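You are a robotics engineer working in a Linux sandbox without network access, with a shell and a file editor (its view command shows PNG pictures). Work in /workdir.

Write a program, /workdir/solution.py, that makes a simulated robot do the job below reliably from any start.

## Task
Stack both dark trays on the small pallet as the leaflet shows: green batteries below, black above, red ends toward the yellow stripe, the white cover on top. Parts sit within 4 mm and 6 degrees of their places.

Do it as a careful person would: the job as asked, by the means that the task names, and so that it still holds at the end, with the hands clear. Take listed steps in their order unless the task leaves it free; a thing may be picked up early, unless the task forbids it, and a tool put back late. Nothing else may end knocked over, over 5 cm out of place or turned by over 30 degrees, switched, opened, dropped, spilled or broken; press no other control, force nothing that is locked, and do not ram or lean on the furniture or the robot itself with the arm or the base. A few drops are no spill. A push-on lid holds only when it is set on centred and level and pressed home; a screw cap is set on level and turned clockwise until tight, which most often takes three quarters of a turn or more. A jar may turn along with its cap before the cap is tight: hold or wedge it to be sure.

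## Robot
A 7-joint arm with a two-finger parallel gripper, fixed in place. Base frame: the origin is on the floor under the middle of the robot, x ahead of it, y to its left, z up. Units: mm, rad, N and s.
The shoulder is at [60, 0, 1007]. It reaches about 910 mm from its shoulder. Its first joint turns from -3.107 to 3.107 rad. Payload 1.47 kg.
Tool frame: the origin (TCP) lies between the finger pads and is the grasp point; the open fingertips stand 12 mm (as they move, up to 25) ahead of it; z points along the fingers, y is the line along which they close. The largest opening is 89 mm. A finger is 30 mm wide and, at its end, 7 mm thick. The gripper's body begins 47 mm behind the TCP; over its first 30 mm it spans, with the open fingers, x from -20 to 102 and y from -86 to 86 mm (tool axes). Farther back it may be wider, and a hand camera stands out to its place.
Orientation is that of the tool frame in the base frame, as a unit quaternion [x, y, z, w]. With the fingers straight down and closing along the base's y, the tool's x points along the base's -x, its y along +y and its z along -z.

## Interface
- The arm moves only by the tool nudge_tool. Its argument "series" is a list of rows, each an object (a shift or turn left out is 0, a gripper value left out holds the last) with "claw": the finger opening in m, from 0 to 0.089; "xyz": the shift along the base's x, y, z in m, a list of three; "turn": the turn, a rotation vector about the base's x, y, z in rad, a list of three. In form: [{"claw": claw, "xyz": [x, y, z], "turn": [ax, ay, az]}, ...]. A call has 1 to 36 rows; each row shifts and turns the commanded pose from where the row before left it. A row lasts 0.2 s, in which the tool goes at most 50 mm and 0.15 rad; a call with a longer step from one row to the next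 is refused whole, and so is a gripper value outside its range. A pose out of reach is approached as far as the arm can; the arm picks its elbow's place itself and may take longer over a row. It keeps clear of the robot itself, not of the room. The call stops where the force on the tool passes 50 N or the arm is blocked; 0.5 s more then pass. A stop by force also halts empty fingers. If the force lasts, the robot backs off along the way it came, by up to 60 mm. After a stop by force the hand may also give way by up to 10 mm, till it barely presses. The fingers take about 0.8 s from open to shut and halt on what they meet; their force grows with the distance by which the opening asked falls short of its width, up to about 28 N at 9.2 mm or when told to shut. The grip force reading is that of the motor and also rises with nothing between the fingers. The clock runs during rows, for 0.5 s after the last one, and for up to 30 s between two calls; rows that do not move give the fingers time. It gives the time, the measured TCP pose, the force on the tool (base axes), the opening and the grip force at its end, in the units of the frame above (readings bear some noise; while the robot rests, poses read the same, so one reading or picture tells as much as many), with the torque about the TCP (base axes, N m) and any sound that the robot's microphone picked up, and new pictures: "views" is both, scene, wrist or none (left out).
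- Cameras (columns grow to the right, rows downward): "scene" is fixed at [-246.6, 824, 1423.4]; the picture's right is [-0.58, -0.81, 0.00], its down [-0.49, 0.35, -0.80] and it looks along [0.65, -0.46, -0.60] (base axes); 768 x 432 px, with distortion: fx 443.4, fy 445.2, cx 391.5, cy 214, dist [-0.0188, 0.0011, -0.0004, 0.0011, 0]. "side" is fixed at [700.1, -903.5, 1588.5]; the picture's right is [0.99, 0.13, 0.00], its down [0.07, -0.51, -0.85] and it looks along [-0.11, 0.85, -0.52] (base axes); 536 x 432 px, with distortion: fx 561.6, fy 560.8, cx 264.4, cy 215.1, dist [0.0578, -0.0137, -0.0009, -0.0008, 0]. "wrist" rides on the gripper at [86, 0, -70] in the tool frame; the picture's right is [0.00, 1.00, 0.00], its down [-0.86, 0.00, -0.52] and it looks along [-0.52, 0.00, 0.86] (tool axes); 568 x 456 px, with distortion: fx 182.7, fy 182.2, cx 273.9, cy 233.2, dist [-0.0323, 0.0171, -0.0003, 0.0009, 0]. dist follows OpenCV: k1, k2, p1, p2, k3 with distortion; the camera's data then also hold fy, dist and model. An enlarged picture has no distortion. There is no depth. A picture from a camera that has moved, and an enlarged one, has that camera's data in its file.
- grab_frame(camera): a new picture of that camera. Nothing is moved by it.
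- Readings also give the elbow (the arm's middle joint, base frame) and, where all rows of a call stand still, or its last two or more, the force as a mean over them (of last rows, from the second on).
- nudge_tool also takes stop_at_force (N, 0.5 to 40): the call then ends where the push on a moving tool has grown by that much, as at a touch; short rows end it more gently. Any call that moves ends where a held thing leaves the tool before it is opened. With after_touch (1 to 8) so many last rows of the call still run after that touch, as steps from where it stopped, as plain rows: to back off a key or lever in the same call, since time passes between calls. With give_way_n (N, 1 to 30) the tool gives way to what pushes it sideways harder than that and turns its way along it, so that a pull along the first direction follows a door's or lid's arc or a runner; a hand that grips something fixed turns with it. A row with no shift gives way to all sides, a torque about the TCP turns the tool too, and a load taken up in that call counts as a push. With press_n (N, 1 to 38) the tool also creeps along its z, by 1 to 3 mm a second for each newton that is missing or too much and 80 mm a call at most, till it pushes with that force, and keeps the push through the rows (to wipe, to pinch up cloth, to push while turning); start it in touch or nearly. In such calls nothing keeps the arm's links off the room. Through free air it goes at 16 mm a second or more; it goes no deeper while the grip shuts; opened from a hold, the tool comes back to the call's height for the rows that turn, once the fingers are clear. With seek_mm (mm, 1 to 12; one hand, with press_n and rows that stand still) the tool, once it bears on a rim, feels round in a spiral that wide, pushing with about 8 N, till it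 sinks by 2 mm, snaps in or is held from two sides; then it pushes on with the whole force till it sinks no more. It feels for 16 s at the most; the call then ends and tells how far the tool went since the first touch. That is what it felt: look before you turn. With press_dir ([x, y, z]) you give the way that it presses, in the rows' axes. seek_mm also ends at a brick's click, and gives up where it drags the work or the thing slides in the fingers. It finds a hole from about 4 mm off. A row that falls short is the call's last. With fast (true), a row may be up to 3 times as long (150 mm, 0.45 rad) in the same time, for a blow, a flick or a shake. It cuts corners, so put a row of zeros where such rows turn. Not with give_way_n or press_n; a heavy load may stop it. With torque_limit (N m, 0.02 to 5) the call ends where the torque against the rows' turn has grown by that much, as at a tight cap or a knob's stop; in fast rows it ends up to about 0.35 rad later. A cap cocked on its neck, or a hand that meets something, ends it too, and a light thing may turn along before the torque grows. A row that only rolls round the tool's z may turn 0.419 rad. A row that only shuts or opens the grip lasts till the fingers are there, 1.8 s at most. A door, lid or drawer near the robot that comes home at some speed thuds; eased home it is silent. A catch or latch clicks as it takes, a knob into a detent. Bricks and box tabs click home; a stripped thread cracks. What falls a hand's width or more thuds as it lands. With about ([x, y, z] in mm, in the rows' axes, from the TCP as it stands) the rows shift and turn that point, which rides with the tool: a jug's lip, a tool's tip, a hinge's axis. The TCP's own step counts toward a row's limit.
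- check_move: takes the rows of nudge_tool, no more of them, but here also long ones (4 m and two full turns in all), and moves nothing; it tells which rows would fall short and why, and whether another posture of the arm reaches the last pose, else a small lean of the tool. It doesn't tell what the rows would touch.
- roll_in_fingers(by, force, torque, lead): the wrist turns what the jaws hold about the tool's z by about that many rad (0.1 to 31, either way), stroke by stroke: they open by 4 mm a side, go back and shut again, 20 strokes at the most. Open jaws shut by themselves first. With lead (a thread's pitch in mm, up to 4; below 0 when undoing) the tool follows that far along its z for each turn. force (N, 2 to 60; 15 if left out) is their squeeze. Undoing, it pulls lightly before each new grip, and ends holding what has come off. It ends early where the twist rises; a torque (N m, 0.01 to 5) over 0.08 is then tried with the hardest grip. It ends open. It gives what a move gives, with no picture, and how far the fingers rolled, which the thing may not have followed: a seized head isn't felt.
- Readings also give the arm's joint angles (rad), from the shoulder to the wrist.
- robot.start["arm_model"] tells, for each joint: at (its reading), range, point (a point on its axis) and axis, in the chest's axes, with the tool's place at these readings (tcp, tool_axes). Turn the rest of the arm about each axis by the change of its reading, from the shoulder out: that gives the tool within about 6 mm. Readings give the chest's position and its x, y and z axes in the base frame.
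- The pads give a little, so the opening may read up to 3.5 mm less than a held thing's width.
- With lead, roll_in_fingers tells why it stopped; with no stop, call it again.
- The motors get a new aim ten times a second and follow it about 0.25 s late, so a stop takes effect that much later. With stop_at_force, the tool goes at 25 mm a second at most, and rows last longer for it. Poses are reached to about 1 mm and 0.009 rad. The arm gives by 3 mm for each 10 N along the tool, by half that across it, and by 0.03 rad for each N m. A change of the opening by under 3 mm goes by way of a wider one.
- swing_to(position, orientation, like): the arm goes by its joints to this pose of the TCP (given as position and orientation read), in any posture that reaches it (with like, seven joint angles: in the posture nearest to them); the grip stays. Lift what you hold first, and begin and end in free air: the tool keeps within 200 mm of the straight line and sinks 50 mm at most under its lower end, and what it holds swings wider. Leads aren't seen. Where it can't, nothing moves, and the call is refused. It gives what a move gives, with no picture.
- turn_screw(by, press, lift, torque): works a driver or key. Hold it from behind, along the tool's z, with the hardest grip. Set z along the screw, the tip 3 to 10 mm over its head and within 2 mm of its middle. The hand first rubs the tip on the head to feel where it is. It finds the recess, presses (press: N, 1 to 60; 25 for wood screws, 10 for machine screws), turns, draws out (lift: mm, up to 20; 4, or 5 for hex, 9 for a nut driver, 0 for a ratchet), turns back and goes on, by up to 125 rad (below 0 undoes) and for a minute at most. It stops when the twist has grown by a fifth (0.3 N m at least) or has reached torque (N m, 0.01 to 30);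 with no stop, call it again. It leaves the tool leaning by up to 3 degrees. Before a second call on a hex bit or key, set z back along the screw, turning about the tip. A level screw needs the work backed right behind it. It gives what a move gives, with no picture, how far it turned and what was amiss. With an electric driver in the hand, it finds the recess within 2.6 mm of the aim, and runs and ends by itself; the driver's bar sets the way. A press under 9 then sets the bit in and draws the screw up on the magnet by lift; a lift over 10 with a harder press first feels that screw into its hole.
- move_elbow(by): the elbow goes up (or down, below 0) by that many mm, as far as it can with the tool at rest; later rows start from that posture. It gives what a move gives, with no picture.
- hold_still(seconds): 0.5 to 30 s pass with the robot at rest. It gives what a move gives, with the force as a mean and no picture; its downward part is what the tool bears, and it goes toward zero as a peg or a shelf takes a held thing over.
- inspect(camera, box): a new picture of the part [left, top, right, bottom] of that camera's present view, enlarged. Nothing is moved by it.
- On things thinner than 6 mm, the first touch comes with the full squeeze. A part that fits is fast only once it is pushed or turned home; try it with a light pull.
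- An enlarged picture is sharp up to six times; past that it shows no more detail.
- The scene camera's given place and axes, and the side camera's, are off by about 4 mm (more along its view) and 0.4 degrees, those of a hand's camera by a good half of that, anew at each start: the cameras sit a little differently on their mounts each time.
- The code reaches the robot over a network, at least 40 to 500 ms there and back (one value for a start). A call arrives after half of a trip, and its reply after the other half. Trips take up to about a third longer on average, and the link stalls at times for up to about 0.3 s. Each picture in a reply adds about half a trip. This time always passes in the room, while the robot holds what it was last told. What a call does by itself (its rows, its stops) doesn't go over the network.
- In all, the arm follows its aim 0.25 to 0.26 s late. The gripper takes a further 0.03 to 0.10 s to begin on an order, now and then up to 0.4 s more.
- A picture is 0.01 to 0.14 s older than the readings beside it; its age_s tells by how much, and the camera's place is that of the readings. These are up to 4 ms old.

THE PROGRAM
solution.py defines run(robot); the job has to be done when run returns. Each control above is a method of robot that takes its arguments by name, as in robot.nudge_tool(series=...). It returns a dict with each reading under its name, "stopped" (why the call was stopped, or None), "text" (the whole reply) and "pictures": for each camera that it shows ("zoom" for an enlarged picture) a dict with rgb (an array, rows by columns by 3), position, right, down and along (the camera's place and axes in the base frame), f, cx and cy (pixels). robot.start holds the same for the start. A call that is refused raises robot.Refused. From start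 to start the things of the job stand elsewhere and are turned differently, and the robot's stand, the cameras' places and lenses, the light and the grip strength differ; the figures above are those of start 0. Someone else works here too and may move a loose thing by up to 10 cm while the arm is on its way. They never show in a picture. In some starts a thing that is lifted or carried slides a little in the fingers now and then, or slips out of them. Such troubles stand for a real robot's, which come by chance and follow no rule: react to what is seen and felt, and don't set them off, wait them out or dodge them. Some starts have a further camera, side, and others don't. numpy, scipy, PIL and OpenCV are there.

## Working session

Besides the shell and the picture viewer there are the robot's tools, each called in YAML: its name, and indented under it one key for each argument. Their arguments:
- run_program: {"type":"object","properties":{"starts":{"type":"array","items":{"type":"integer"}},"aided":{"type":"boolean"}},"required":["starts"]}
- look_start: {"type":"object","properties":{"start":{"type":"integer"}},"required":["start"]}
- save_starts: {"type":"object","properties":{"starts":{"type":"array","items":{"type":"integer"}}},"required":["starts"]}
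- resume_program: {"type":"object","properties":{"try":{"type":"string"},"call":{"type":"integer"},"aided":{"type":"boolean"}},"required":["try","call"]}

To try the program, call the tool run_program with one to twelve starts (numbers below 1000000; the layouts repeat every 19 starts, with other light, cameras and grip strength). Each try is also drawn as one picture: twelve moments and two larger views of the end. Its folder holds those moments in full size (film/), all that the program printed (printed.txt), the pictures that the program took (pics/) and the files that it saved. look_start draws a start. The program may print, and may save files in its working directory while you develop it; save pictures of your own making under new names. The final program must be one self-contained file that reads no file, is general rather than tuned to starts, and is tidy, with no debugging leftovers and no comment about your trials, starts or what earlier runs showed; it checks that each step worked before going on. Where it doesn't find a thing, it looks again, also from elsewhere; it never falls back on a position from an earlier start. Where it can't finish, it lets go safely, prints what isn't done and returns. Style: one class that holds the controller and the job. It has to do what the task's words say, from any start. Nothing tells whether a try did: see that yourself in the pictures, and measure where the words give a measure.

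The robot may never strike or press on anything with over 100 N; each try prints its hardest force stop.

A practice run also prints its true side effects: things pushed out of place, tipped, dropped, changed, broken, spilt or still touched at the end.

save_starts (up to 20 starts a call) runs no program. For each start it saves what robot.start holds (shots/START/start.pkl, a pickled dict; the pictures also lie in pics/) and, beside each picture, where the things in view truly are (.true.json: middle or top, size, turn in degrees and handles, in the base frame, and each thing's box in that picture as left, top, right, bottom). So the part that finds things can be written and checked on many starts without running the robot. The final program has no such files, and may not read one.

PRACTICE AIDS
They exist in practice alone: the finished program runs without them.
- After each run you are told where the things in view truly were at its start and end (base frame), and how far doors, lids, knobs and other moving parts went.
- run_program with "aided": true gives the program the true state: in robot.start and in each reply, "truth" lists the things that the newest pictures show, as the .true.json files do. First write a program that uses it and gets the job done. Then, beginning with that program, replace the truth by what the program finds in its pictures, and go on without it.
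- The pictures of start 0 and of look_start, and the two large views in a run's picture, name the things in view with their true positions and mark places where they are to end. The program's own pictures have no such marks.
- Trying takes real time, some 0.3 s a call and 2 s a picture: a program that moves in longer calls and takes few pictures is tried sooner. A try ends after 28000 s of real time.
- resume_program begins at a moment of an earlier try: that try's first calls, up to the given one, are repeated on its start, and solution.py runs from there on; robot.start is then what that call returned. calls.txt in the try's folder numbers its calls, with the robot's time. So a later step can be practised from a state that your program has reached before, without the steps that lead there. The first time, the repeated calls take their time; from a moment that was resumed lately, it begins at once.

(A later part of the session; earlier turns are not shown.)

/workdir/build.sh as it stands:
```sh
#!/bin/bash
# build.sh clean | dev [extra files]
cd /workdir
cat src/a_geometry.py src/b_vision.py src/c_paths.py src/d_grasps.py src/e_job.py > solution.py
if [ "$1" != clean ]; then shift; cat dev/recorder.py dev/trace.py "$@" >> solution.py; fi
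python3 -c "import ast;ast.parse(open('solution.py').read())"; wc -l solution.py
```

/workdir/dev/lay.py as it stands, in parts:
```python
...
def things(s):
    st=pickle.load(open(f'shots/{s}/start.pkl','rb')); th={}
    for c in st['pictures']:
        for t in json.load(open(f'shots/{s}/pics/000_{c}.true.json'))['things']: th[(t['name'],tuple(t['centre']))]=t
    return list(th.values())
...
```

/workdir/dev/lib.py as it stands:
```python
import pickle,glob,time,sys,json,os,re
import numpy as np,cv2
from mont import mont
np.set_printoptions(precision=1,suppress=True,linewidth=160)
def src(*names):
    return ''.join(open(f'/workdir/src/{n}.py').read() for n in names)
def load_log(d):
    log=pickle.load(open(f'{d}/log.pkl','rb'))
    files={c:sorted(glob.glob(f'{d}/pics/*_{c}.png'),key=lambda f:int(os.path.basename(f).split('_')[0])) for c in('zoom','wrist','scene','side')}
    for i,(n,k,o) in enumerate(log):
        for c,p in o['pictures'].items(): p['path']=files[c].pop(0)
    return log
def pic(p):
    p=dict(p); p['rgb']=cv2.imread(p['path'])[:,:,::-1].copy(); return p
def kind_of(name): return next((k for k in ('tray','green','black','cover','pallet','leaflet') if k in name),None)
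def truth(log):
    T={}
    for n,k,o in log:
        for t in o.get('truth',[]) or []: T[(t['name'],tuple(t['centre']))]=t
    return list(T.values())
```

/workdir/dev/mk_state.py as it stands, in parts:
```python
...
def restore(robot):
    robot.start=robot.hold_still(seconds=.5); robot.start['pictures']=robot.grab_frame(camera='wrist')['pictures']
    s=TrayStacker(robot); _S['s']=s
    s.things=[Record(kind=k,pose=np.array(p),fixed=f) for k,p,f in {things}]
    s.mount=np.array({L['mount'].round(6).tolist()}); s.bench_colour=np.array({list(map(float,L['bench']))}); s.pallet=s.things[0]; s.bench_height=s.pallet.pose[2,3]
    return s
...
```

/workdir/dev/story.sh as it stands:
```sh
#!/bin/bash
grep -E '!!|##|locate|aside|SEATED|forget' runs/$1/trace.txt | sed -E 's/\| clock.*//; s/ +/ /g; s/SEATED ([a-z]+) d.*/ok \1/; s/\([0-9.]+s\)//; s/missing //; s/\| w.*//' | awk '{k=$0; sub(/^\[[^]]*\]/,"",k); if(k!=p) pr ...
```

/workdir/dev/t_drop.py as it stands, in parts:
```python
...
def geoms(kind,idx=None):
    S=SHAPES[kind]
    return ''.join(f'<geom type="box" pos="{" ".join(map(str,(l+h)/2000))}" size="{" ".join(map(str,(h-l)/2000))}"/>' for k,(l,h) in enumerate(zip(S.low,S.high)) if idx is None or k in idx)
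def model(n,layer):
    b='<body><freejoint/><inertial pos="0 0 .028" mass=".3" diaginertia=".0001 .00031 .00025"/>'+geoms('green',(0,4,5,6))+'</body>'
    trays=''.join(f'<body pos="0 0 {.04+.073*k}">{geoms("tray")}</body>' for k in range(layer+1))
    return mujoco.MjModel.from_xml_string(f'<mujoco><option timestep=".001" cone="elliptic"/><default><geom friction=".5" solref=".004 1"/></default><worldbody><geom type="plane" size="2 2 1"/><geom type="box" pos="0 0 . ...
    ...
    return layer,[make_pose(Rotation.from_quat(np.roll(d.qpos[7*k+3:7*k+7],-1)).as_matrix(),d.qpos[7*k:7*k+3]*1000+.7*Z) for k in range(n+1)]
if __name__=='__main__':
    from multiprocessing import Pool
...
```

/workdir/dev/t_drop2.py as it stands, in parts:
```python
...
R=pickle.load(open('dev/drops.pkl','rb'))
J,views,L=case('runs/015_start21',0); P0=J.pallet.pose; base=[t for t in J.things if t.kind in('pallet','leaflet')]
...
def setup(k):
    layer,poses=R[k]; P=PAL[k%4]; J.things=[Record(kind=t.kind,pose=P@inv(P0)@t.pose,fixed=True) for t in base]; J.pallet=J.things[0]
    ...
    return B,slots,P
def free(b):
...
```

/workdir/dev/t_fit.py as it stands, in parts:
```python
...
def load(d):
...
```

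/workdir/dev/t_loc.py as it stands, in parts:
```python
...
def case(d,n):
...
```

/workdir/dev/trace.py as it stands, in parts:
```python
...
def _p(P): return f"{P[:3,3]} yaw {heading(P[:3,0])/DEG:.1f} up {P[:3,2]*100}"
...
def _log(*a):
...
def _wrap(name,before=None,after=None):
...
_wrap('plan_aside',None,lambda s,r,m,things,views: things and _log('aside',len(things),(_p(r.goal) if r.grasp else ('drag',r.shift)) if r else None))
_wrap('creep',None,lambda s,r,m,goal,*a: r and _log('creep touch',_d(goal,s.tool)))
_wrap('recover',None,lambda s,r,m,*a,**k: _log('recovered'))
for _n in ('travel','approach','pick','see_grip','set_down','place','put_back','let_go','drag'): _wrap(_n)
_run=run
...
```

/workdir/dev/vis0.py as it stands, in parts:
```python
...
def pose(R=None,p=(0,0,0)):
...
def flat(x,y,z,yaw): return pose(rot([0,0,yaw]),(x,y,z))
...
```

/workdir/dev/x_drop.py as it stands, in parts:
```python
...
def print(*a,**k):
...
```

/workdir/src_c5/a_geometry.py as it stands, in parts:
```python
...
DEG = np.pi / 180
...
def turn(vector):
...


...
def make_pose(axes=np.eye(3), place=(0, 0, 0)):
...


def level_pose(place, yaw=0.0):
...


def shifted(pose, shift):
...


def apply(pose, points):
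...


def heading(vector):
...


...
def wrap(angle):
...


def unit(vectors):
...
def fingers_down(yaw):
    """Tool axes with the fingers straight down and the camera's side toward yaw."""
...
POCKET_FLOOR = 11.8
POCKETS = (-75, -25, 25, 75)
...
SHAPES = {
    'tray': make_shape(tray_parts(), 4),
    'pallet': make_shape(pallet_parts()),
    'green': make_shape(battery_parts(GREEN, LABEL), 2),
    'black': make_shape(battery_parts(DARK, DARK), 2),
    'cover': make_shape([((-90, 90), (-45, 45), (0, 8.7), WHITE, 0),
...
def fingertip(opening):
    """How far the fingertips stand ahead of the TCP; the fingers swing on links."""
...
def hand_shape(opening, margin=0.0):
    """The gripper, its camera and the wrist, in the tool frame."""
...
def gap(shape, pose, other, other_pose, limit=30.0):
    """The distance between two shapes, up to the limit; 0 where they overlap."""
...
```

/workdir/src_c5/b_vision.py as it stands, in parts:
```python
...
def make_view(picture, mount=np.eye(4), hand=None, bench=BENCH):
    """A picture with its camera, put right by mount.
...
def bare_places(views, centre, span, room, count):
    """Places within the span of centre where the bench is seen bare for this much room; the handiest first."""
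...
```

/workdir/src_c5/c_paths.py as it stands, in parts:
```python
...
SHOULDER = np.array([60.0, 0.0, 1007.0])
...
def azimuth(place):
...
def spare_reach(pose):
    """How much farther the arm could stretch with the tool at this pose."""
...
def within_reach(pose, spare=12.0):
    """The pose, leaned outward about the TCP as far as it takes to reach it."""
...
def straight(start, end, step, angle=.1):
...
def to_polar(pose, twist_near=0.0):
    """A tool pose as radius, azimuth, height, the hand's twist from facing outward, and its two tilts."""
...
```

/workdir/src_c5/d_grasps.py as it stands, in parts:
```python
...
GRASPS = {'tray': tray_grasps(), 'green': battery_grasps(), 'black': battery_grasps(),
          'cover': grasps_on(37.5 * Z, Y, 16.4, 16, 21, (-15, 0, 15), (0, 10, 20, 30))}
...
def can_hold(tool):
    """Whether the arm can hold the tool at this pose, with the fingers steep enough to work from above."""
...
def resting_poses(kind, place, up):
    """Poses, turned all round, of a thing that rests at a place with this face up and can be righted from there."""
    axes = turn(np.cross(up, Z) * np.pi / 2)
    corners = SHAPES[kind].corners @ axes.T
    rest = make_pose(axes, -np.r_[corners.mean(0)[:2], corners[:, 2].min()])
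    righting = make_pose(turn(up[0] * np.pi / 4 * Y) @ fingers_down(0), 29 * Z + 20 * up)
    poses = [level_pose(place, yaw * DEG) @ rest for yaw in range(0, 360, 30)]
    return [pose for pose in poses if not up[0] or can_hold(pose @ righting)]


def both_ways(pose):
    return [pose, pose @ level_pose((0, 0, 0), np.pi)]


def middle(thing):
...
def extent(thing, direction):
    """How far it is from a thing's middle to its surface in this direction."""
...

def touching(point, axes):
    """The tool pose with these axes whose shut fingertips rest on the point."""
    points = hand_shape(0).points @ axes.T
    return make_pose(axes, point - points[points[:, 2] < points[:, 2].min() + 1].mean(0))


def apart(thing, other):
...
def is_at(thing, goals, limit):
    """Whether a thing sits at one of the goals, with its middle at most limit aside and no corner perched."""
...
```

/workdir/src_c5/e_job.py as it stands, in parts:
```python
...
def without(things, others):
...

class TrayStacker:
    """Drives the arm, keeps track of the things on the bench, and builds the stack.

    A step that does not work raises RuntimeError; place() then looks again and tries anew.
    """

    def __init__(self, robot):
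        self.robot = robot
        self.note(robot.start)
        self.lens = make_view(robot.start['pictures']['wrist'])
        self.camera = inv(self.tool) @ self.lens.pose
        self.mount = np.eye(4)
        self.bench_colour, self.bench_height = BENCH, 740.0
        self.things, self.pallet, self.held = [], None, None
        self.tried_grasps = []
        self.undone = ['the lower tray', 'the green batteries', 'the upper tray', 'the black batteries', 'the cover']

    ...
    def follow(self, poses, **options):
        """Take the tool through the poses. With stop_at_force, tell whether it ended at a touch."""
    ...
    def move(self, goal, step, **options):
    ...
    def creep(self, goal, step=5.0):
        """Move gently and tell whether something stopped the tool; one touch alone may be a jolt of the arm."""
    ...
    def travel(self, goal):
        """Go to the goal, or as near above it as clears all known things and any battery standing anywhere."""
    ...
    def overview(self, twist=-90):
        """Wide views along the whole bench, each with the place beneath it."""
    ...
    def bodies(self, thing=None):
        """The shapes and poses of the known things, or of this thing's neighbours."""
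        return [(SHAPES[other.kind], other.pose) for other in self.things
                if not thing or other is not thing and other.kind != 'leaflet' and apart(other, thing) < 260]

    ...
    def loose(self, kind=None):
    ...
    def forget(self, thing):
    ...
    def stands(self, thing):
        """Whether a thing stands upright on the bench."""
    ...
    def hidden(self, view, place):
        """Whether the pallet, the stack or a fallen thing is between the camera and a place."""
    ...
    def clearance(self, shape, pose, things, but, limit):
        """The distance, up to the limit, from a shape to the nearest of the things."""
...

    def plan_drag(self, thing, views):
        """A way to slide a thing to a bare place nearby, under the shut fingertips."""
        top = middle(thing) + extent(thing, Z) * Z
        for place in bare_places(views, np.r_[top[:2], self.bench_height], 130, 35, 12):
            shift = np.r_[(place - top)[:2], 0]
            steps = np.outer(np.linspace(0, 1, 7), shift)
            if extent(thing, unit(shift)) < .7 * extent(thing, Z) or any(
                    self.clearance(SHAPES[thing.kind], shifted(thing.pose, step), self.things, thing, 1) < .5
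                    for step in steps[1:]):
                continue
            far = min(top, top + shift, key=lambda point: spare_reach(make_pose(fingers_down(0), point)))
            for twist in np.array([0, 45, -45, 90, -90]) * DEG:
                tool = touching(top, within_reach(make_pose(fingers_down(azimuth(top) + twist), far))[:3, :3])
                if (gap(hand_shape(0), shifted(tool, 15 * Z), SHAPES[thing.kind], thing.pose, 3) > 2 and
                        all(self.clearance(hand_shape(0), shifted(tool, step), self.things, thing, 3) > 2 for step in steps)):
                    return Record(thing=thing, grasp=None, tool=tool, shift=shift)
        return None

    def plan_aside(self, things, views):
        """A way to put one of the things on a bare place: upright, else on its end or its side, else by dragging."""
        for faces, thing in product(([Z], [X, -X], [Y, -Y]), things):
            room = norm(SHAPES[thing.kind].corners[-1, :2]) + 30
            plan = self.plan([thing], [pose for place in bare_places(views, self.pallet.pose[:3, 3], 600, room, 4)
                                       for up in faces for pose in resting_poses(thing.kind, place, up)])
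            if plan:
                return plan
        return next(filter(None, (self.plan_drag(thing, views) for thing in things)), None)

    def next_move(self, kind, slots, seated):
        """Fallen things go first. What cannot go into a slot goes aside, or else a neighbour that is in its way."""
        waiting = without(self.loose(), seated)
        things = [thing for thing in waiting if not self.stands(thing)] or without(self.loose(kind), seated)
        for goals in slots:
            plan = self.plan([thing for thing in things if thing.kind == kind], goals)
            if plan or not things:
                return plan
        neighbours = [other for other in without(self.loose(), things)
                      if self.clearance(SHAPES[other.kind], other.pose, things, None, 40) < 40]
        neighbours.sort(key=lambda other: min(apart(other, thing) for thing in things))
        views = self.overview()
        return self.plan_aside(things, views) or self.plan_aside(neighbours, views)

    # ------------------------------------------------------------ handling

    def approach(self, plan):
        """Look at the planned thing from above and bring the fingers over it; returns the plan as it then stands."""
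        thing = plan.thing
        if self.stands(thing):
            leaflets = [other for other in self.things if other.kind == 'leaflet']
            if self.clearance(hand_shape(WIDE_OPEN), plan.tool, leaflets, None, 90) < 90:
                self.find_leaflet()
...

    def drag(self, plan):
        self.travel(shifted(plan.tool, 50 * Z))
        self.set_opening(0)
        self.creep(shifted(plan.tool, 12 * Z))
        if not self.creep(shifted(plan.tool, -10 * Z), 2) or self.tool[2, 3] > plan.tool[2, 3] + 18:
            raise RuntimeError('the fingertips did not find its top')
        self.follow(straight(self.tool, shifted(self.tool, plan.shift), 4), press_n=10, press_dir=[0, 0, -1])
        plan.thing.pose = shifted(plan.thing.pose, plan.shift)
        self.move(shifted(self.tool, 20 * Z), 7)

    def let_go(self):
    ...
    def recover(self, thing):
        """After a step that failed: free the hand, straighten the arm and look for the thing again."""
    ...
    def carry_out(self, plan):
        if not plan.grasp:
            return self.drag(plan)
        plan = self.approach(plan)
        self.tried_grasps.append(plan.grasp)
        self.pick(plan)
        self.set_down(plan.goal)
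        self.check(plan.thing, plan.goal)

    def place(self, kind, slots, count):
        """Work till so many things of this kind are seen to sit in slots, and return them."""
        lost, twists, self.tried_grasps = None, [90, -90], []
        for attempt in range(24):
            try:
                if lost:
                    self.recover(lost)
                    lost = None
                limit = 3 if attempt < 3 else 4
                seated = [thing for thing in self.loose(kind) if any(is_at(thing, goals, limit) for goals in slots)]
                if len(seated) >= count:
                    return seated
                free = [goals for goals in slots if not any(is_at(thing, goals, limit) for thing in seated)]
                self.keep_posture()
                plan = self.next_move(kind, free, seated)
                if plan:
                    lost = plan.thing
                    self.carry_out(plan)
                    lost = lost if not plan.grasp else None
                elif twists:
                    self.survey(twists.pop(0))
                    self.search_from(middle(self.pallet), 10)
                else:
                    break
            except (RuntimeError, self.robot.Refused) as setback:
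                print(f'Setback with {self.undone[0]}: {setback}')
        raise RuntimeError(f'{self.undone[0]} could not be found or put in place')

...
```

```bash
cd /workdir; python3 - <<'E'
p='src/d_grasps.py'; s=open(p).read()
s=s.replace('''def touching(point, axes):''','''def farthest(points, direction):
    """The middle of those points that lie farthest in a direction."""
    reach = points @ direction
    return points[reach > reach.max() - 1.5].mean(0)


def touching(point, axes):''')
s=s.replace('''    points = hand_shape(0).points @ axes.T
    return make_pose(axes, point - points[points[:, 2] < points[:, 2].min() + 1].mean(0))
''','''    return make_pose(axes, point - farthest(hand_shape(0).points @ axes.T, -Z))
''')
open(p,'w').write(s)
p='src/e_job.py'; s=open(p).read()
a=s.index('    def plan_drag('); b=s.index('    def plan_aside(')
s=s[:a]+'''    def plan_stroke(self, thing, top, shift):
        """A way to press the shut fingertips on a point of a thing and draw them along, or None."""
        far = min(top, top + shift, key=lambda point: spare_reach(make_pose(fingers_down(0), point)))
        across = wrap(2 * (heading(shift) - azimuth(top)) + np.pi) / 2
        for twist in across + np.array([0, 45, -45, 90, -90]) * DEG:
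            tool = touching(top, within_reach(make_pose(fingers_down(azimuth(top) + twist), far))[:3, :3])
            if (gap(hand_shape(0), shifted(tool, 15 * Z), SHAPES[thing.kind], thing.pose, 3) > 2 and
                    all(self.clearance(hand_shape(0), shifted(tool, share * shift), self.things, thing, 3) > 2
                        for share in np.linspace(0, 1, 7))):
                return Record(thing=thing, grasp=None, tool=tool, shift=shift)
        return None

    def plan_drag(self, thing, views):
        """A way to slide a thing that lies flat to a bare place nearby."""
        top = middle(thing) + extent(thing, Z) * Z
        for place in bare_places(views, np.r_[top[:2], self.bench_height], 130, 35, 12):
            shift = np.r_[(place - top)[:2], 0]
            way = [shifted(thing.pose, share * shift) for share in np.linspace(1 / 6, 1, 6)]
            if (extent(thing, unit(shift)) > .7 * extent(thing, Z) and
                    all(self.clearance(SHAPES[thing.kind], pose, self.things, thing, 1) > .5 for pose in way)):
                plan = self.plan_stroke(thing, top, shift)
                if plan:
                    return plan
        return None

    def plan_tipping(self, thing):
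        """A way to draw the top of a leaning thing toward its foot, so that it comes to stand or to lie flat."""
        if abs(thing.pose[2, :3]).max() > np.cos(6 * DEG):
            return None
        points = apply(thing.pose, SHAPES[thing.kind].points)
        top, foot = farthest(points, Z), farthest(points, -Z)
        axis = min(thing.pose[:3, :3].T, key=lambda axis: abs(axis[2]))
        way = unit(np.cross(axis, Z))
        return self.plan_stroke(thing, top, 30 * np.sign(way @ (foot - top)) * way)

'''+s[b:]
open(p,'w').write(s)
E
cat > dev/t_drop3.py <<'E'
import sys; A3=sys.argv[1:]; sys.argv=sys.argv[:1]
from t_drop2 import *
from t_drop import geoms,mujoco
MU=float(os.environ.get('MU',.5))
def stroke(layer,B,P,plan):
    b='<body><freejoint/><inertial pos="0 0 .028" mass=".3" diaginertia=".0001 .00031 .00025"/>'+geoms('green',(0,4,5,6))+'</body>'
    trays=''.join(f'<body pos="0 0 {.04+.073*k}">{geoms("tray")}</body>' for k in range(layer+1)); f=''
    if plan:
        T=inv(P)@shifted(plan.tool,4*Z); q=np.roll(Rotation.from_matrix(T[:3,:3]).as_quat(),1); tip=fingertip(0)
        f=f'<body pos="{" ".join(map(str,T[:3,3]/1000))}" gravcomp="1">'+''.join(f'<joint type="slide" axis="{a}" damping="400" armature="2"/>' for a in('1 0 0','0 1 0','0 0 1'))+f'<body quat="{" ".join(map(str,q))}" gravcomp="1"><geom type="box" pos="0 0 {(tip-25)/1000}" size=".013 .007 .025" friction="{os.environ.get("MF",.9)}" priority="1"/></body></body>'
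    m=mujoco.MjModel.from_xml_string(f'<mujoco><option timestep=".001" cone="elliptic" integrator="implicitfast"/><default><geom friction="{MU}" solref=".004 1"/></default><worldbody><geom type="plane" size="2 2 1"/><geom type="box" pos="0 0 .02" size=".13 .08 .02"/>{trays}{b*len(B)}{f}</worldbody></mujoco>'); d=mujoco.MjData(m)
    for k,t in enumerate(B): p=inv(P)@t.pose; d.qpos[7*k:7*k+7]=np.r_[(p[:3,3]-.6*Z)/1000,np.roll(Rotation.from_matrix(p[:3,:3]).as_quat(),1)]
    F=0
    if plan:
        s=(plan.shift@P[:3,:3])[:2]/1000
        for i in range(4200):
            f=8000*(s*np.clip((i-1200)/1500,0,1)-d.qpos[-3:-1]); d.qfrc_applied[-3:]=np.r_[f,-10 if i<3200 else 12]; F=max(F,norm(f-400*d.qvel[-3:-1])); mujoco.mj_step(m,d)
        d.qfrc_applied[:]=0
    mujoco.mj_step(m,d,700)
    for k,t in enumerate(B): t.pose=P@make_pose(Rotation.from_quat(np.roll(d.qpos[7*k+3:7*k+7],-1)).as_matrix(),d.qpos[7*k:7*k+3]*1000+.7*Z)
    return F
def test(k):
    B,slots,P=setup(k); story=''; last=False; J.bench_height=P[2,3]
    def show(b): p=inv(P)@b.pose; return f'{apply(p,29*Z).round()}{(p[:3,2]*100).round()}'.replace('.','')
    for _ in range(8):
        B=J.loose(); seated=[b for b in B if any(is_at(b,g,3) for g in slots)]; bad=[b for b in without(B,seated) if middle(b)[2]>P[2,3]+30]
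        if not bad: return 'ok',k,story
        g=next((b for b in bad if free(b)),None); plan=None
        if g: J.forget(g); story+=' grasp'
        else:
            story+=' '+show(bad[0]); plan=next(filter(None,map(J.plan_tipping,bad)),None)
            if last or not plan:
                n=next((b for b in sorted(seated,key=lambda s:apart(s,bad[0])) if apart(b,bad[0])<110 and free(b)),None)
                if n: J.forget(n); story+=' neighbour'; plan=None
                elif not plan: return 'STUCK',k,story
        last=bool(plan)
        if J.loose(): F=stroke(R[k][0],J.loose(),P,plan); story+=f' stroke({F:.0f})' if plan else ''
    return 'LOOP',k,story
if __name__=='__main__':
    with Pool(2) as p: O=p.map(test,[int(a) for a in A3],1)
    for o in O: print(*o)
E
export OMP_NUM_THREADS=1; time timeout 570 python3 dev/t_drop3.py 17 26 31 56 75 80 86 98 101 103 106 120 162 163 166 215 219 239 276 357 380 | sed -E 's/ +/ /g'
```

```text
ok 17 grasp [ 13 1 150][-85 -0 52] stroke(10) grasp
ok 26 grasp grasp grasp
ok 31 [ 13 2 155][-57 -0 82] stroke(8) grasp
ok 56 [-37 1 155][-56 -0 83] stroke(7) grasp
ok 75 [37 -0 77][86 -0 51] stroke(10) [37 -0 77][91 0 41] neighbour grasp
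ok 80 grasp [ 63 2 150][-89 -0 46] stroke(10) grasp
ok 86 grasp
ok 98 [-163 3 32][36 15 92] stroke(4)
ok 101 [ 64 0 150][ 88 -0 -47] stroke(10) [ 64 0 150][ 94 -0 -34] stroke(10) grasp
ok 103 [13 -0 82][-57 -0 82] stroke(8)
ok 106 [ 13 3 155][-57 -0 83] stroke(7) grasp
ok 120 [-37 -1 155][-63 -0 78] stroke(11) [-37 -1 154][-67 -0 74] stroke(11) grasp [-37 -1 151][-85 -0 53] stroke(10) grasp
ok 162 grasp [13 0 78][-84 0 54] stroke(10) grasp
ok 163 [-13 2 150][86 -0 52] stroke(10) [-13 2 150][91 0 41] neighbour grasp
LOOP 166 [ 63 -1 154][-65 0 76] stroke(11) [ 63 -1 154][-70 0 71] neighbour [ 63 -1 153][-70 0 71] stroke(11) grasp [ 63 -1 151][-81 -0 58] stroke(10) [ 63 -1 150][-88 0 47] stroke(10) [ 63 -1 150][-93 -0 37] stroke(10) grasp
ok 215 [ 63 -2 155][-57 0 82] stroke(8) grasp
ok 219 [-13 2 150][85 -0 52] stroke(10) grasp
ok 239 grasp [13 0 82][-58 0 81] stroke(8)
ok 276 grasp [ 13 2 151][-83 -0 56] stroke(10) grasp
ok 357 [11 -3 90][-49 18 86] stroke(4) grasp
ok 380 [13 5 89][-60 -13 79] stroke(7) grasp
real	1m3.674s
user	1m53.881s
sys	0m0.329s
```

```bash
cd /workdir; python3 - <<'E'
p='src/e_job.py'; s=open(p).read()
s=s.replace('''class TrayStacker:''','''def first(plans):
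    return next(filter(None, plans), None)


class TrayStacker:''',1)
s=s.replace("        return next(filter(None, (self.plan_drag(thing, views) for thing in things)), None)","        return first(self.plan_drag(thing, views) for thing in things)")
a=s.index('        neighbours = [other for other in without(self.loose(), things)'); b=s.index('    # ------------------------------------------------------------ handling')
s=s[:a]+'''        views = self.overview()
        return self.plan_aside(things, views) or self.plan_freeing(things, views)

'''+s[b:]
s=s.replace('''    def next_move(self, kind, slots, seated):
        """Fallen things go first. What cannot go into a slot goes aside, or else a neighbour that is in its way."""''','''    def plan_freeing(self, things, views):
        """For things that cannot be gripped: tip one, or, where that has not helped, take a neighbour away."""
        tipping = first(self.plan_tipping(thing) for thing in things)
        if tipping and self.strokes < 2:
            return tipping
        self.strokes = 0
        neighbours = [other for other in without(self.loose(), things)
                      if self.clearance(SHAPES[other.kind], other.pose, things, None, 40) < 40]
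        neighbours.sort(key=lambda other: min(apart(other, thing) for thing in things))
        return self.plan_aside(neighbours, views) or tipping

    def next_move(self, kind, slots, seated):
        """Fallen things go first. What cannot go straight into a slot goes aside."""''')
s=s.replace("        self.tried_grasps = []\n","        self.tried_grasps, self.strokes = [], 0\n")
s=s.replace('''    def drag(self, plan):
        self.travel(shifted(plan.tool, 50 * Z))''','''    def stroke(self, plan):
        """Press the shut fingertips on a thing, draw them along, and look where that has left it."""
        self.strokes += 1
        self.travel(shifted(plan.tool, 50 * Z))''')
s=s.replace('''        self.follow(straight(self.tool, shifted(self.tool, plan.shift), 4), press_n=10, press_dir=[0, 0, -1])
        plan.thing.pose = shifted(plan.thing.pose, plan.shift)
        self.move(shifted(self.tool, 20 * Z), 7)
''','''        poses = [self.tool] * 6 + straight(self.tool, shifted(self.tool, plan.shift), 4)
        self.follow(poses, press_n=10, press_dir=[0, 0, -1])
        plan.thing.pose = shifted(plan.thing.pose, plan.shift)
        self.move(shifted(self.tool, 20 * Z), 7)
        self.recover(plan.thing)
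''')
s=s.replace("return self.drag(plan)","return self.stroke(plan)")
s=s.replace("lost, twists, self.tried_grasps = None, [90, -90], []","lost, twists = None, [90, -90]\n        self.tried_grasps, self.strokes = [], 0")
s=s.replace("lost = lost if not plan.grasp else None","lost = None")
open(p,'w').write(s)
p='dev/trace.py'; s=open(p).read()
s=s.replace("'let_go','drag')","'let_go','stroke')")
s=s.replace("_wrap('creep',","_wrap('plan_freeing',None,lambda s,r,m,things,views: _log('## freeing',(_p(r.goal) if r.grasp else ('tip',r.tool[:3,3],r.shift)) if r else None))\n_wrap('creep',")
open(p,'w').write(s)
E
grep -n -B12 -A3 'fell short' runs/015_start22/trace.txt | cut -c1-260; cat dev/mk_state.py; cat dev/x_state.py | cut -c1-200 | head; ls dev/x_*; cat dev/t_j.py
```

```text
669-[686 1667s] creep touch d [-1.1  0.1  7.7] r [ 0.1 -0.2 -0.1]
670-[687 1668s] settled d [ 0.2 -0.3  0.2] r [ 0.1 -0.2 -0.1]
671-[694 1678s] measure#410 green sup 0.79 [174.2 551.6 787.8] yaw -47.5 up [ 44.5 -89.5   0.2] d [ 1.7 -0.1 -2.3] r [-0.2  0.1 -3.4] 
672-[694 1678s] measure#411 green sup 0.78 [174.2 551.6 787.8] yaw -46.3 up [ 44.7 -89.5   0.2] d [ 1.9 -0.4 -0.7] r [-0.1 -0.1 -3.5] 
673-[694 1678s] ## set aside green d [ 1.6  1.1 -0.7] r [ 0.  -0.1 -3.5]
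674-[694 1678s] plan none 1
675-[694 1678s] plan none 1
676-[703 1702s] plan green [174.2 551.6 787.8] cost 4.9 w 25.0 open 39.0 tip [-8.6  0.  43.5] z [ 78.8   0.  -61.6] twists 42 -102 (0.8s)
677-[703 1702s] aside 1 [256.6 677.  740.5] yaw 150.0 up [  0.   0. 100.]
678-[707 1717s] measure#412 green sup 1.00 [174.1 551.4 787.8] yaw -46.1 up [ 45.  -89.3   0.2] d [-0.  -0.2  0. ] r [0.  0.  0.2] 
679-[708 1719s] settled d [ 0.1 -0.4 -0.1] r [-0.  -0.  -0.2]
680-[710 1724s] shut 24.7 25.7 F [0.0, -0.2, 0.8]
681:[713 1729s] !! follow the arm fell short | w 24.7 F [0.2, 0.2, -4.4] | 
682-[715 1738s] follow 35 touch d [ 0.4  0.8 31. ] r [0.1 0.1 0.1] F [-0.2, -1.0, -2.9] stopped in row 26:
683-[716 1739s] follow 17 touch d [ 0.8  0.4 31. ] r [0.1 0.1 0.1] F [0.5, -0.9, -2.3] stopped in row 3: 
684-[716 1739s] creep touch d [ 0.8  0.4 31. ] r [0.1 0.1 0.1]
import pickle,sys,numpy as np
d=sys.argv[1]; L=pickle.load(open(f'{d}/locs.pkl','rb'))[int(sys.argv[2])]
things=[(k,p.round(4).tolist(),f) for k,p,f in L['things']]+([(L['found'][0],L['found'][1].round(4).tolist(),False)] if L['found'] else [])
print(f'''
def restore(robot):
    robot.start=robot.hold_still(seconds=.5); robot.start['pictures']=robot.grab_frame(camera='wrist')['pictures']
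    s=TrayStacker(robot); _S['s']=s
    s.things=[Record(kind=k,pose=np.array(p),fixed=f) for k,p,f in {things}]
    s.mount=np.array({L['mount'].round(6).tolist()}); s.bench_colour=np.array({list(map(float,L['bench']))}); s.pallet=s.things[0]; s.bench_height=s.pallet.pose[2,3]
    return s
''')

def restore(robot):
    robot.start=robot.hold_still(seconds=.5); robot.start['pictures']=robot.grab_frame(camera='wrist')['pictures']
    s=TrayStacker(robot); _S['s']=s
    s.things=[Record(kind=k,pose=np.array(p),fixed=f) for k,p,f in [('pallet', [[0.7043, 0.7099, 0.0, 619.4122], [-0.7099, 0.7043, 0.0, 336.2187], [-0.0, -0.0, 1.0, 738.9904], [0.0, 0.0, 0.0, 1.0]], T
    s.mount=np.array([[0.999983, -0.003635, -0.004612, -2.39188], [0.003619, 0.999988, -0.003319, 0.928033], [0.004624, 0.003302, 0.999984, 6.197382], [0.0, 0.0, 0.0, 1.0]]); s.bench_colour=np.array([
    return s

dev/x_cfg.py
dev/x_drag.py
dev/x_drop.py
dev/x_state.py
from lib import *
exec(src('a_geometry','b_vision','c_paths'))
np.set_printoptions(precision=2)
d,a,b=sys.argv[1],int(sys.argv[2]),int(sys.argv[3])
log=pickle.load(open(f'runs/{d}/log.pkl','rb'))
for i,(n,k,o) in enumerate(log):
    if a<=i<=b and 'position' in o:
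        T=make_pose(Rotation.from_quat(o['orientation']).as_matrix(),o['position']); p=to_polar(T)
        print(i,n[:5],len(k.get('series',[])),f'r{p[0]:.0f} az{p[1]/DEG:.0f} z{p[2]:.0f} tw{p[3]/DEG:.0f} t{p[4]/DEG:.0f},{p[5]/DEG:.0f}',np.array(o['joint angles']))
```

```bash
cd /workdir; python3 dev/t_j.py 015_start22 704 716; python3 - <<'E'
import pickle
log=pickle.load(open('runs/015_start22/log.pkl','rb'))
for i in (712,713): print(log[i][2]['text'][:700])
E
python3 dev/t_j.py 015_start22 743 756; cat dev/x_drag.py; sed -n 128,142p runs/015_start21/calls.txt | cut -c1-100
```

```text
704 nudge 28 r517 az74 z1008 tw42 t0,38 [ 2.66 -0.78 -1.34  2.25 -0.5   0.64 -0.5 ]
705 nudge 1 r517 az74 z1008 tw42 t0,38 [ 2.66 -0.78 -1.34  2.25 -0.5   0.64 -0.5 ]
706 nudge 30 r521 az74 z867 tw43 t-0,38 [ 2.93 -0.77 -1.82  2.37 -0.65  0.25 -0.53]
708 nudge 4 r518 az74 z852 tw42 t-0,38 [ 2.96 -0.77 -1.87  2.38 -0.67  0.21 -0.53]
709 nudge 13 r518 az74 z817 tw42 t-0,38 [ 3.06 -0.82 -2.01  2.36 -0.83  0.14 -0.44]
710 nudge 1 r518 az74 z817 tw42 t-0,38 [ 3.06 -0.82 -2.01  2.36 -0.83  0.14 -0.44]
711 nudge 4 r518 az74 z837 tw42 t-0,38 [ 2.99 -0.82 -1.92  2.37 -0.8   0.2  -0.45]
712 nudge 36 r551 az74 z903 tw17 t-0,22 [ 3.06 -0.94 -1.6   2.11 -1.19  0.89  0.43]
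713 nudge 4 r555 az73 z900 tw12 t2,23 [ 3.06 -0.97 -1.61  2.11 -1.22  0.87  0.52]
714 nudge 11 r518 az74 z907 tw42 t-0,38 [ 2.82 -1.25 -1.55  2.29 -1.22  0.72 -0.14]
715 nudge 35 r519 az74 z838 tw42 t-0,38 [ 2.87 -1.29 -1.74  2.29 -1.39  0.6  -0.11]
716 nudge 17 r519 az74 z838 tw43 t-0,38 [ 2.87 -1.29 -1.74  2.29 -1.39  0.6  -0.11]
clock: 1728.2
position: [214.1, 528.5, 902.8]
orientation: [0.692, 0.697, 0.134, -0.133]
wrist_force: [-0.1, 0.6, -3.3]
torque: [-0.05, -0.02, -0.03]
width: 24.7
grasp_force: 25.9
joint angles: [3.063, -0.937, -1.602, 2.107, -1.185, 0.888, 0.426]
elbow: [299.7, 34.4, 1177.7]
out of reach, approached as far as the arm can: row 11 (row 11: joint 1 at its end (1 is at the shoulder); short by 6.0 mm and 0.087 rad)
joints allow a turn about the tool's z of: [2.618, -3.491]
chest position: [0.2, 0.0, 1007.1]
chest axes: [[1.0, 0.0, 0.0], [0.0, 1.0, -0.0001], [0.0, 0.0001, 1.0]]
clock: 1729.3
position: [217.7, 532.3, 899.5]
orientation: [0.721, 0.663, 0.134, -0.151]
wrist_force: [0.2, 0.2, -4.4]
torque: [-0.04, -0.02, -0.02]
width: 24.7
grasp_force: 26.1
joint angles: [3.06, -0.967, -1.611, 2.107, -1.222, 0.869, 0.524]
elbow: [308.3, 32.2, 1169.0]
out of reach, approached as far as the arm can: row 2 (row 2: joint 1 at its end (1 is at the shoulder); short by 6.0 mm and 0.087 rad)
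joints allow a turn about the tool's z of: [2.443, -3.491]
chest position: [0.1, 0.0, 1007.1]
chest axes: [[1.0, 0.0, 0.0], [0.0, 1.0, -0.0001], [0.0, 0.0001, 1.0]]
743 nudge 29 r525 az75 z1021 tw41 t-0,45 [ 2.18 -0.25 -0.97  2.27  0.7   0.58 -1.38]
744 nudge 1 r526 az75 z1021 tw42 t0,45 [ 2.19 -0.25 -0.98  2.27  0.71  0.59 -1.39]
745 nudge 33 r525 az75 z863 tw42 t-0,45 [ 2.19  0.34 -1.08  2.3   1.6   0.83 -2.11]
747 nudge 4 r526 az75 z852 tw42 t-0,45 [ 2.15  0.38 -1.06  2.29  1.64  0.86 -2.14]
748 nudge 2 r526 az75 z852 tw42 t-0,45 [ 2.17  0.4  -1.08  2.29  1.65  0.88 -2.15]
749 nudge 14 r526 az75 z815 tw42 t-0,45 [ 2.08  0.51 -0.99  2.28  1.76  0.93 -2.23]
750 nudge 1 r526 az75 z815 tw42 t-0,45 [ 2.08  0.5  -0.99  2.29  1.77  0.93 -2.25]
751 nudge 4 r526 az75 z835 tw42 t-0,45 [ 2.13  0.45 -1.04  2.29  1.71  0.91 -2.19]
752 nudge 36 r688 az72 z867 tw-93 t0,-40 [ 1.37  1.15 -0.84  0.88  1.38  1.68  1.09]
753 nudge 4 r699 az72 z860 tw-101 t0,-45 [ 1.4   1.11 -0.81  1.01  1.46  1.59  1.12]
754 nudge 11 r698 az72 z814 tw-102 t0,-45 [ 1.38  1.17 -0.76  1.03  1.48  1.54  1.06]
756 nudge 4 r700 az72 z804 tw-102 t-0,-45 [ 1.38  1.19 -0.75  1.01  1.48  1.52  1.06]
def _run(robot):
    s=restore(robot); t=s.things[-1]; m=middle(t); top=m+12.5*Z
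    tool=within_reach(make_pose(fingers_down(azimuth(m)),top+25*Z)); tip=fingertip(50)
    for _ in range(3):
        low=apply(tool,[[x,0,tip] for x in(-13,13)]); low=low[low[:,2].argmin()]
        tool=within_reach(make_pose(fingers_down(azimuth(m)),tool[:3,3]+top+5*toward(azimuth(m))-low))
    s.travel(shifted(tool,50*Z)); s.set_opening(50); s.creep(shifted(tool,8*Z)); v=s.look_at(outline(t,40))
    print('touch',s.move(shifted(tool,-8*Z),2,6),s.reply['wrist_force'],s.tool[:3,3]-tool[:3,3])
    d=-toward(azimuth(m))
    for k in range(3):
        s.note(robot.nudge_tool(series=[{'xyz':(d*.004).tolist()}]*10,press_n=12,press_dir=[0,0,-1])); print(s.reply['wrist_force'],s.tool[:3,3]-tool[:3,3],s.reply['stopped'])
    s.move(shifted(s.tool,60*Z),9); s.look_at(outline(t,100))
128 244.6 s nudge_tool
129 244.7 s inspect
130 249.3 s nudge_tool
131 249.4 s inspect
132 251.6 s nudge_tool
133 251.7 s inspect
134 253.9 s nudge_tool
135 254.0 s inspect
136 258.7 s nudge_tool
137 258.7 s inspect
138 292.3 s nudge_tool
139 292.4 s grab_frame
140 294.8 s nudge_tool
141 294.9 s grab_frame
142 297.3 s nudge_tool
```

```bash
cd /workdir; python3 dev/mk_state.py runs/015_start21 0 > dev/x_state.py; cat > dev/x_tip.py <<'E'
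def _run(robot):
    s=restore(robot); s.undone.pop(0)
    seat=[t for t in s.things if t.kind=='tray' and t.fixed][-1].pose; yaw=heading(s.pallet.pose[:3,0])
    seat=level_pose(seat[:3,3],yaw+wrap(2*(heading(seat[:3,0])-yaw))/2)
    kind='green' if seat[2,3]<800 else 'black'
    print(len(s.place(kind,[[seat@level_pose((x,0,POCKET_FLOOR),np.pi/2)] for x in POCKETS],3)))
E
./build.sh dev dev/x_state.py dev/x_tip.py
```

```text
1645 solution.py
```

resume_program:
  try: "015_start21"
  call: 137
  aided: true

```text
start 21: the program ran to its end; ended at 888 s after 301 calls; force stops 0; side effects: none; picture: runs/016_start21/film.png
truly, at the start (base frame, mm): dark pocket tray middle [325.0, 752.0, 780.0], turned -28.0 degrees; slim green battery middle [310.0, 415.0, 769.0], turned 87.0 degrees; slim green battery middle [400.0, 535.0, 769.0], turned -120.0 degrees; slim green battery middle [195.0, 515.0, 769.0], turned 124.0 degrees; slim green battery middle [256.0, 631.0, 769.0], turned -29.0 degrees; dark pocket tray middle [816.0, 248.0, 780.0], turned -50.0 degrees; slim black battery middle [582.0, 178.0, 769.0], turned 42.0 degrees; slim black battery middle [631.0, 162.0, 769.0], turned 42.0 degrees; slim black battery middle [760.0, 108.0, 769.0], turned 160.0 degrees; slim black battery middle [753.0, -31.0, 769.0], turned -110.0 degrees; stack cover middle [464.0, 302.0, 759.0], turned -40.0 degrees; small pallet middle [583.0, 442.0, 763.0], turned -45.0 degrees
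truly, at the end (base frame, mm): dark pocket tray middle [325.0, 752.0, 780.0], turned -28.0 degrees; slim green battery middle [530.0, 495.0, 821.0], turned 45.0 degrees; slim green battery middle [400.0, 535.0, 769.0], turned -120.0 degrees; slim green battery middle [566.0, 461.0, 821.0], turned 45.0 degrees; slim green battery middle [601.0, 425.0, 821.0], turned 45.0 degrees; dark pocket tray middle [583.0, 442.0, 820.0], turned -45.0 degrees; slim black battery middle [582.0, 178.0, 769.0], turned 42.0 degrees; slim black battery middle [631.0, 162.0, 769.0], turned 42.0 degrees; slim black battery middle [760.0, 108.0, 769.0], turned 160.0 degrees; slim black battery middle [753.0, -31.0, 769.0], turned -110.0 degrees; stack cover middle [464.0, 302.0, 759.0], turned -40.0 degrees; small pallet middle [583.0, 442.0, 763.0], turned -45.0 degrees; leaflet middle [827.0, 570.0, 873.0], turned -56.0 degrees
Setback with the green batteries: the fingertips did not find its top
Setback with the green batteries: it is no longer where it was seen
3
```

```bash
cd /workdir; dev/story.sh 016_start21; grep -n -B8 '!!' runs/016_start21/trace.txt | cut -c1-220; python3 - <<'E'
import pickle
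log=pickle.load(open('runs/016_start21/log.pkl','rb'))
for i,(n,k,o) in enumerate(log):
    if 'press_n' in k: print(i,log[i-1][2]['position'],o['text'][:500].replace('\n',' ; '))
E
```

```text
[10 271s] aside 1 None
[10 271s] ## freeing ('tip', array([614.1, 412.6, 865.3]), array([ 21.2, -21.2, 0. ]))
[14 294s] !! stroke the fingertips did not find its top 
[16 297s] forget green [609.9 416.8 831.3]
[32 326s] locate [627.9 398.7 740.4] ['green'] -> ('green', '[608.2 418.2 827.1] yaw 44.8 up [ 67. -67.3 -31.3]') 
[40 367s] aside 1 [ 73.7 682.4 752.8] yaw 90.0 up [100. -0. 0.]
[67 423s] ## set aside green d [ 0.2 0.1 -1. ] r [ 0. 0.2 -0.1]
[76 440s] aside 1 [662.5 91.2 752.8] yaw 0.0 up [ 0. -100. 0.]
[103 494s] ## set aside green d [ 0.1 -0.2 0.2] r [ 1.1 1.2 -0.1]
[111 509s] aside 1 [ 83.7 672.4 752.8] yaw 90.0 up [100. -0. 0.]
[141 567s] ## set aside green d [ 0.1 0. -1. ] r [-0. 0.1 -0.5]
[150 585s] aside 1 [257.6 476.8 752.8] yaw 60.0 up [ 86.6 -50. 0. ]
[154 598s] !! pick it is no longer where it was seen 
[156 601s] forget green [ 90.4 676.1 751.7]
[172 633s] locate [119.2 675.9 740.4] ['green'] -> ('green', '[152.1 675.7 753.6] yaw 89.3 up [100. -1.3 -2.5]') 
[180 666s] aside 1 [267.6 466.8 752.8] yaw 60.0 up [ 86.6 -50. 0. ]
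[208 714s] ## set aside green d [ 0.8 1.1 -0.7] r [0. 0.1 0. ]
[216 730s] aside 1 [268.1 627.3 788.4] yaw 120.0 up [ 50. -86.6 0. ]
[242 780s] ## set aside green d [-0.5 -3. -0.8] r [0.2 0.1 0.3]
[250 795s] aside 1 [112.5 662.4 740.4] yaw 180.0 up [ 0. 0. 100.]
[274 842s] ## set aside green d [ 1.5 1.7 -0.4] r [-0.1 0.2 0.3]
[301 888s] ok green
1-[2 259s] plan none 1
2-[2 259s] plan none 1
3-[10 271s] plan none 1
4-[10 271s] plan none 1
5-[10 271s] plan none 1
6-[10 271s] aside 1 None
7-[10 271s] ## freeing ('tip', array([614.1, 412.6, 865.3]), array([ 21.2, -21.2,   0. ]))
8-[12 288s] shut 0.0 17.1 F [-0.2, -0.1, 0.1]
9:[14 294s] !! stroke the fingertips did not find its top | w 0.0 F [-0.1, -0.3, 0.1] | 
--
122-[141 567s] ## set aside green d [ 0.1  0.  -1. ] r [-0.   0.1 -0.5]
123-[141 567s] plan none 1
124-[141 567s] plan none 1
125-[150 585s] plan none 1
126-[150 585s] plan none 1
127-[150 585s] plan green [ 83.8 672.3 751.7] cost 5.7 w 58.0 open 72.0 tip [ 0.  -6.6 29. ] z [ 13.9 -99.    0. ] twists 4 -4 (2.5s)
128-[150 585s] aside 1 [257.6 476.8 752.8] yaw 60.0 up [ 86.6 -50.    0. ]
129-[154 598s] measure#66 green sup 0.10 [ 90.4 676.1 751.7] yaw 89.6 up [100.   -0.7  -0.2] d [6.6 3.8 0. ] r [ 0.  -0.   0.1] 
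130:[154 598s] !! pick it is no longer where it was seen | w 71.7 F [0.5, -0.1, 0.3] | 
```

```bash
cd /workdir; python3 - <<'E'
p='src/d_grasps.py'; s=open(p).read()
a=s.index('    righting = make_pose('); b=s.index('def both_ways')
s=s[:a]+'''    poses = [level_pose(place, yaw * DEG) @ rest for yaw in range(0, 360, 30)]
    next_faces = np.array([Z] if up[0] else [X, -X])
    rightings = [grasp.pose for grasp in GRASPS[kind]
                 if grasp.up @ up > .9 and (next_faces @ -grasp.pose[:3, 2]).max() > .7]
    return [pose for pose in poses if up[2] or any(can_hold(pose @ righting) for righting in rightings)]


'''+s[b:]
open(p,'w').write(s)
p='src/e_job.py'; s=open(p).read()
s=s.replace("if not self.creep(shifted(plan.tool, -10 * Z), 2) or self.tool[2, 3] > plan.tool[2, 3] + 18:","if not self.creep(shifted(plan.tool, -25 * Z), 2) or self.tool[2, 3] > plan.tool[2, 3] + 18:")
s=s.replace("poses = [self.tool] * 6 + straight(self.tool, shifted(self.tool, plan.shift), 4)","poses = [self.tool] * 4 + straight(self.tool, shifted(self.tool, plan.shift), 4)")
s=s.replace("        self.move(shifted(self.tool, 20 * Z), 7)\n        self.recover","        self.move(shifted(self.tool, 30 * Z), 7)\n        self.recover")
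open(p,'w').write(s)
E
cat > dev/t_chain.py <<'E'
import sys; A4=sys.argv[1:]; sys.argv=sys.argv[:1]
from t_loc import *
from multiprocessing import Pool
def go(a):
    d,seed=a; g=np.random.default_rng(seed)
    J,views,L=case(d,0); log=load_log(d); c0=L['calls'][-1]
    cs=[c for c in range(c0,len(log)) if log[c][0]=='grab_frame'][:4]
    def wide(c):
        o=log[c-1][2]; tool=make_pose(Rotation.from_quat(o['orientation']).as_matrix(),o['position'])
        return make_view(pic(log[c][2]['pictures']['wrist']),L['mount'],(hand_shape(89,3),tool),L['bench'])
    V=[wide(c) for c in cs]; P=J.pallet.pose
    for _ in range(200):
        up=[Y,-Y,Y,-Y,X,-X,-Z][g.integers(7)]; axes=turn(np.cross(up,Z)*np.pi/2) if not up[2] else turn(np.pi*X)
        C=SHAPES['green'].corners@axes.T; pose=level_pose(apply(P,(g.uniform(-450,450),g.uniform(-250,50),0)),g.uniform(0,6.3))@make_pose(axes,-np.r_[C.mean(0)[:2],C[:,2].min()])
        t=Record(kind='green',pose=pose,fixed=False)
        if J.clearance(SHAPES['green'],pose,J.things,None,5)>4 and not J.hidden(Record(pose=make_pose(place=middle(t)+900*Z)),middle(t)): break
    J.things.append(t); story=''; t0=time.time()
    def name(t): u=t.pose[2,:3]; k=abs(u).argmax(); return '+-'[int(u[k]<0)]+'XYZ'[k]+f'(r{to_polar(make_pose(place=middle(t)))[0]:.0f},{wrap(2*(heading(t.pose[:3,0 if k else 1])-azimuth(middle(t))))/2/DEG:.0f})'
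    for n in range(7):
        story+=' '+name(t)
        if J.stands(t): break
        p=J.plan_aside([t],V)
        if not p: story+=' NONE'; break
        if p.grasp: t.pose=p.goal
        else: t.pose=shifted(t.pose,p.shift); story+=' drag'
    return d[5:],seed,n,story,round(time.time()-t0)
if __name__=='__main__':
    with Pool(2) as p: O=p.map(go,[('runs/'+d,100*i+s) for i,d in enumerate(A4[1:]) for s in range(int(A4[0]))],1)
    for o in O:
        if o[2]>2 or 'NONE' in o[3]: print(*o)
    print(np.bincount([o[2] for o in O]))
E
for d in runs/01[345]*; do dev/story.sh ${d#runs/} | grep -m2 -A1 locate | head -2 | grep -q aside && echo -n "${d#runs/} "; done
```

```text
013_start20 013_start22 013_start27 013_start34 015_start21 015_start22 015_start23 015_start28 015_start36 
```

```bash
cd /workdir; export OMP_NUM_THREADS=1; time timeout 570 python3 dev/t_chain.py 6 013_start20 013_start27 013_start34 015_start21 015_start22 015_start23 015_start28 015_start36
```

```text
013_start20 5 3  +Y(r632,-13) +Y(r570,-40) +X(r606,-49) +Z(r570,80) 6
015_start23 504 3  -Z(r623,8) drag -Z(r541,8) -X(r540,-43) +Z(r540,-43) 9
015_start23 505 6  +Y(r805,85) drag +Y(r865,83) drag +Y(r866,87) drag +Y(r865,83) drag +Y(r866,87) drag +Y(r865,83) drag +Y(r866,87) drag 37
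015_start28 603 3  -Y(r703,11) -Y(r685,-36) +X(r685,54) +Z(r685,84) 9
015_start36 705 3  -Y(r592,9) -Y(r541,6) +X(r541,-54) +Z(r541,-45) 6
[ 0 16 27  4  0  0  1]
real	1m57.570s
user	3m38.988s
sys	0m4.558s
```

```bash
cd /workdir; cat > dev/t_chain2.py <<'E'
import sys; sys.argv=sys.argv[:1]
import t_chain
from t_chain import *
pd=TrayStacker.plan_drag; n=[0]
def f(self,thing,views):
    if not n[0]:
        top=middle(thing); print(top,[(t.kind,middle(t).round()) for t in self.things if apart(t,thing)<220 and t is not thing])
        for place in bare_places(views,np.r_[top[:2],self.bench_height],130,35,12):
            shift=np.r_[(place-top)[:2],0]; print(place,round(norm((place-SHOULDER)[:2])),[round(self.clearance(SHAPES['green'],shifted(thing.pose,s*shift),self.things,thing,9)) for s in np.linspace(1/6,1,6)],bool(self.plan_stroke(thing,top+12.5*Z,shift)))
    n[0]+=1; return pd(self,thing,views)
TrayStacker.plan_drag=f
print(go(('runs/015_start23',505)))
E
export OMP_NUM_THREADS=1; python3 dev/t_chain2.py
```

```text
[864.7 -21.4 753. ] [('black', array([ 788., -137.,  769.])), ('black', array([781.,  10., 769.])), ('black', array([674.,  53., 769.])), ('tray', array([862., 171., 779.]))]
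[744.7 -51.4 740.6] 687 [0, 0, 0, 0, 0, 4] False
[924.7   8.6 740.6] 865 [9, 9, 9, 9, 9, 9] True
[924.7 -41.4 740.6] 866 [9, 9, 9, 9, 9, 9] True
[ 934.7 -121.4  740.6] 883 [9, 9, 9, 9, 9, 9] True
[944.7 -71.4 740.6] 888 [9, 9, 9, 9, 9, 9] True
[954.7 -11.4 740.6] 895 [9, 9, 9, 9, 9, 9] True
[ 964.7 -101.4  740.6] 910 [9, 9, 9, 9, 9, 9] True
[974.7 -41.4 740.6] 916 [9, 9, 9, 9, 9, 9] False
[744.7 -11.4 740.6] 685 [0, 0, 0, 0, 0, 0] False
[984.7   8.6 740.6] 925 [9, 9, 9, 9, 9, 9] True
[884.7  38.6 740.6] 826 [9, 9, 9, 9, 9, 9] True
[764.7 -81.4 740.6] 709 [1, 0, 0, 0, 0, 0] True
('015_start23', 505, 6, ' +Y(r805,85) drag +Y(r865,83) drag +Y(r866,87) drag +Y(r865,83) drag +Y(r866,87) drag +Y(r865,83) drag +Y(r866,87) drag', 21)
```

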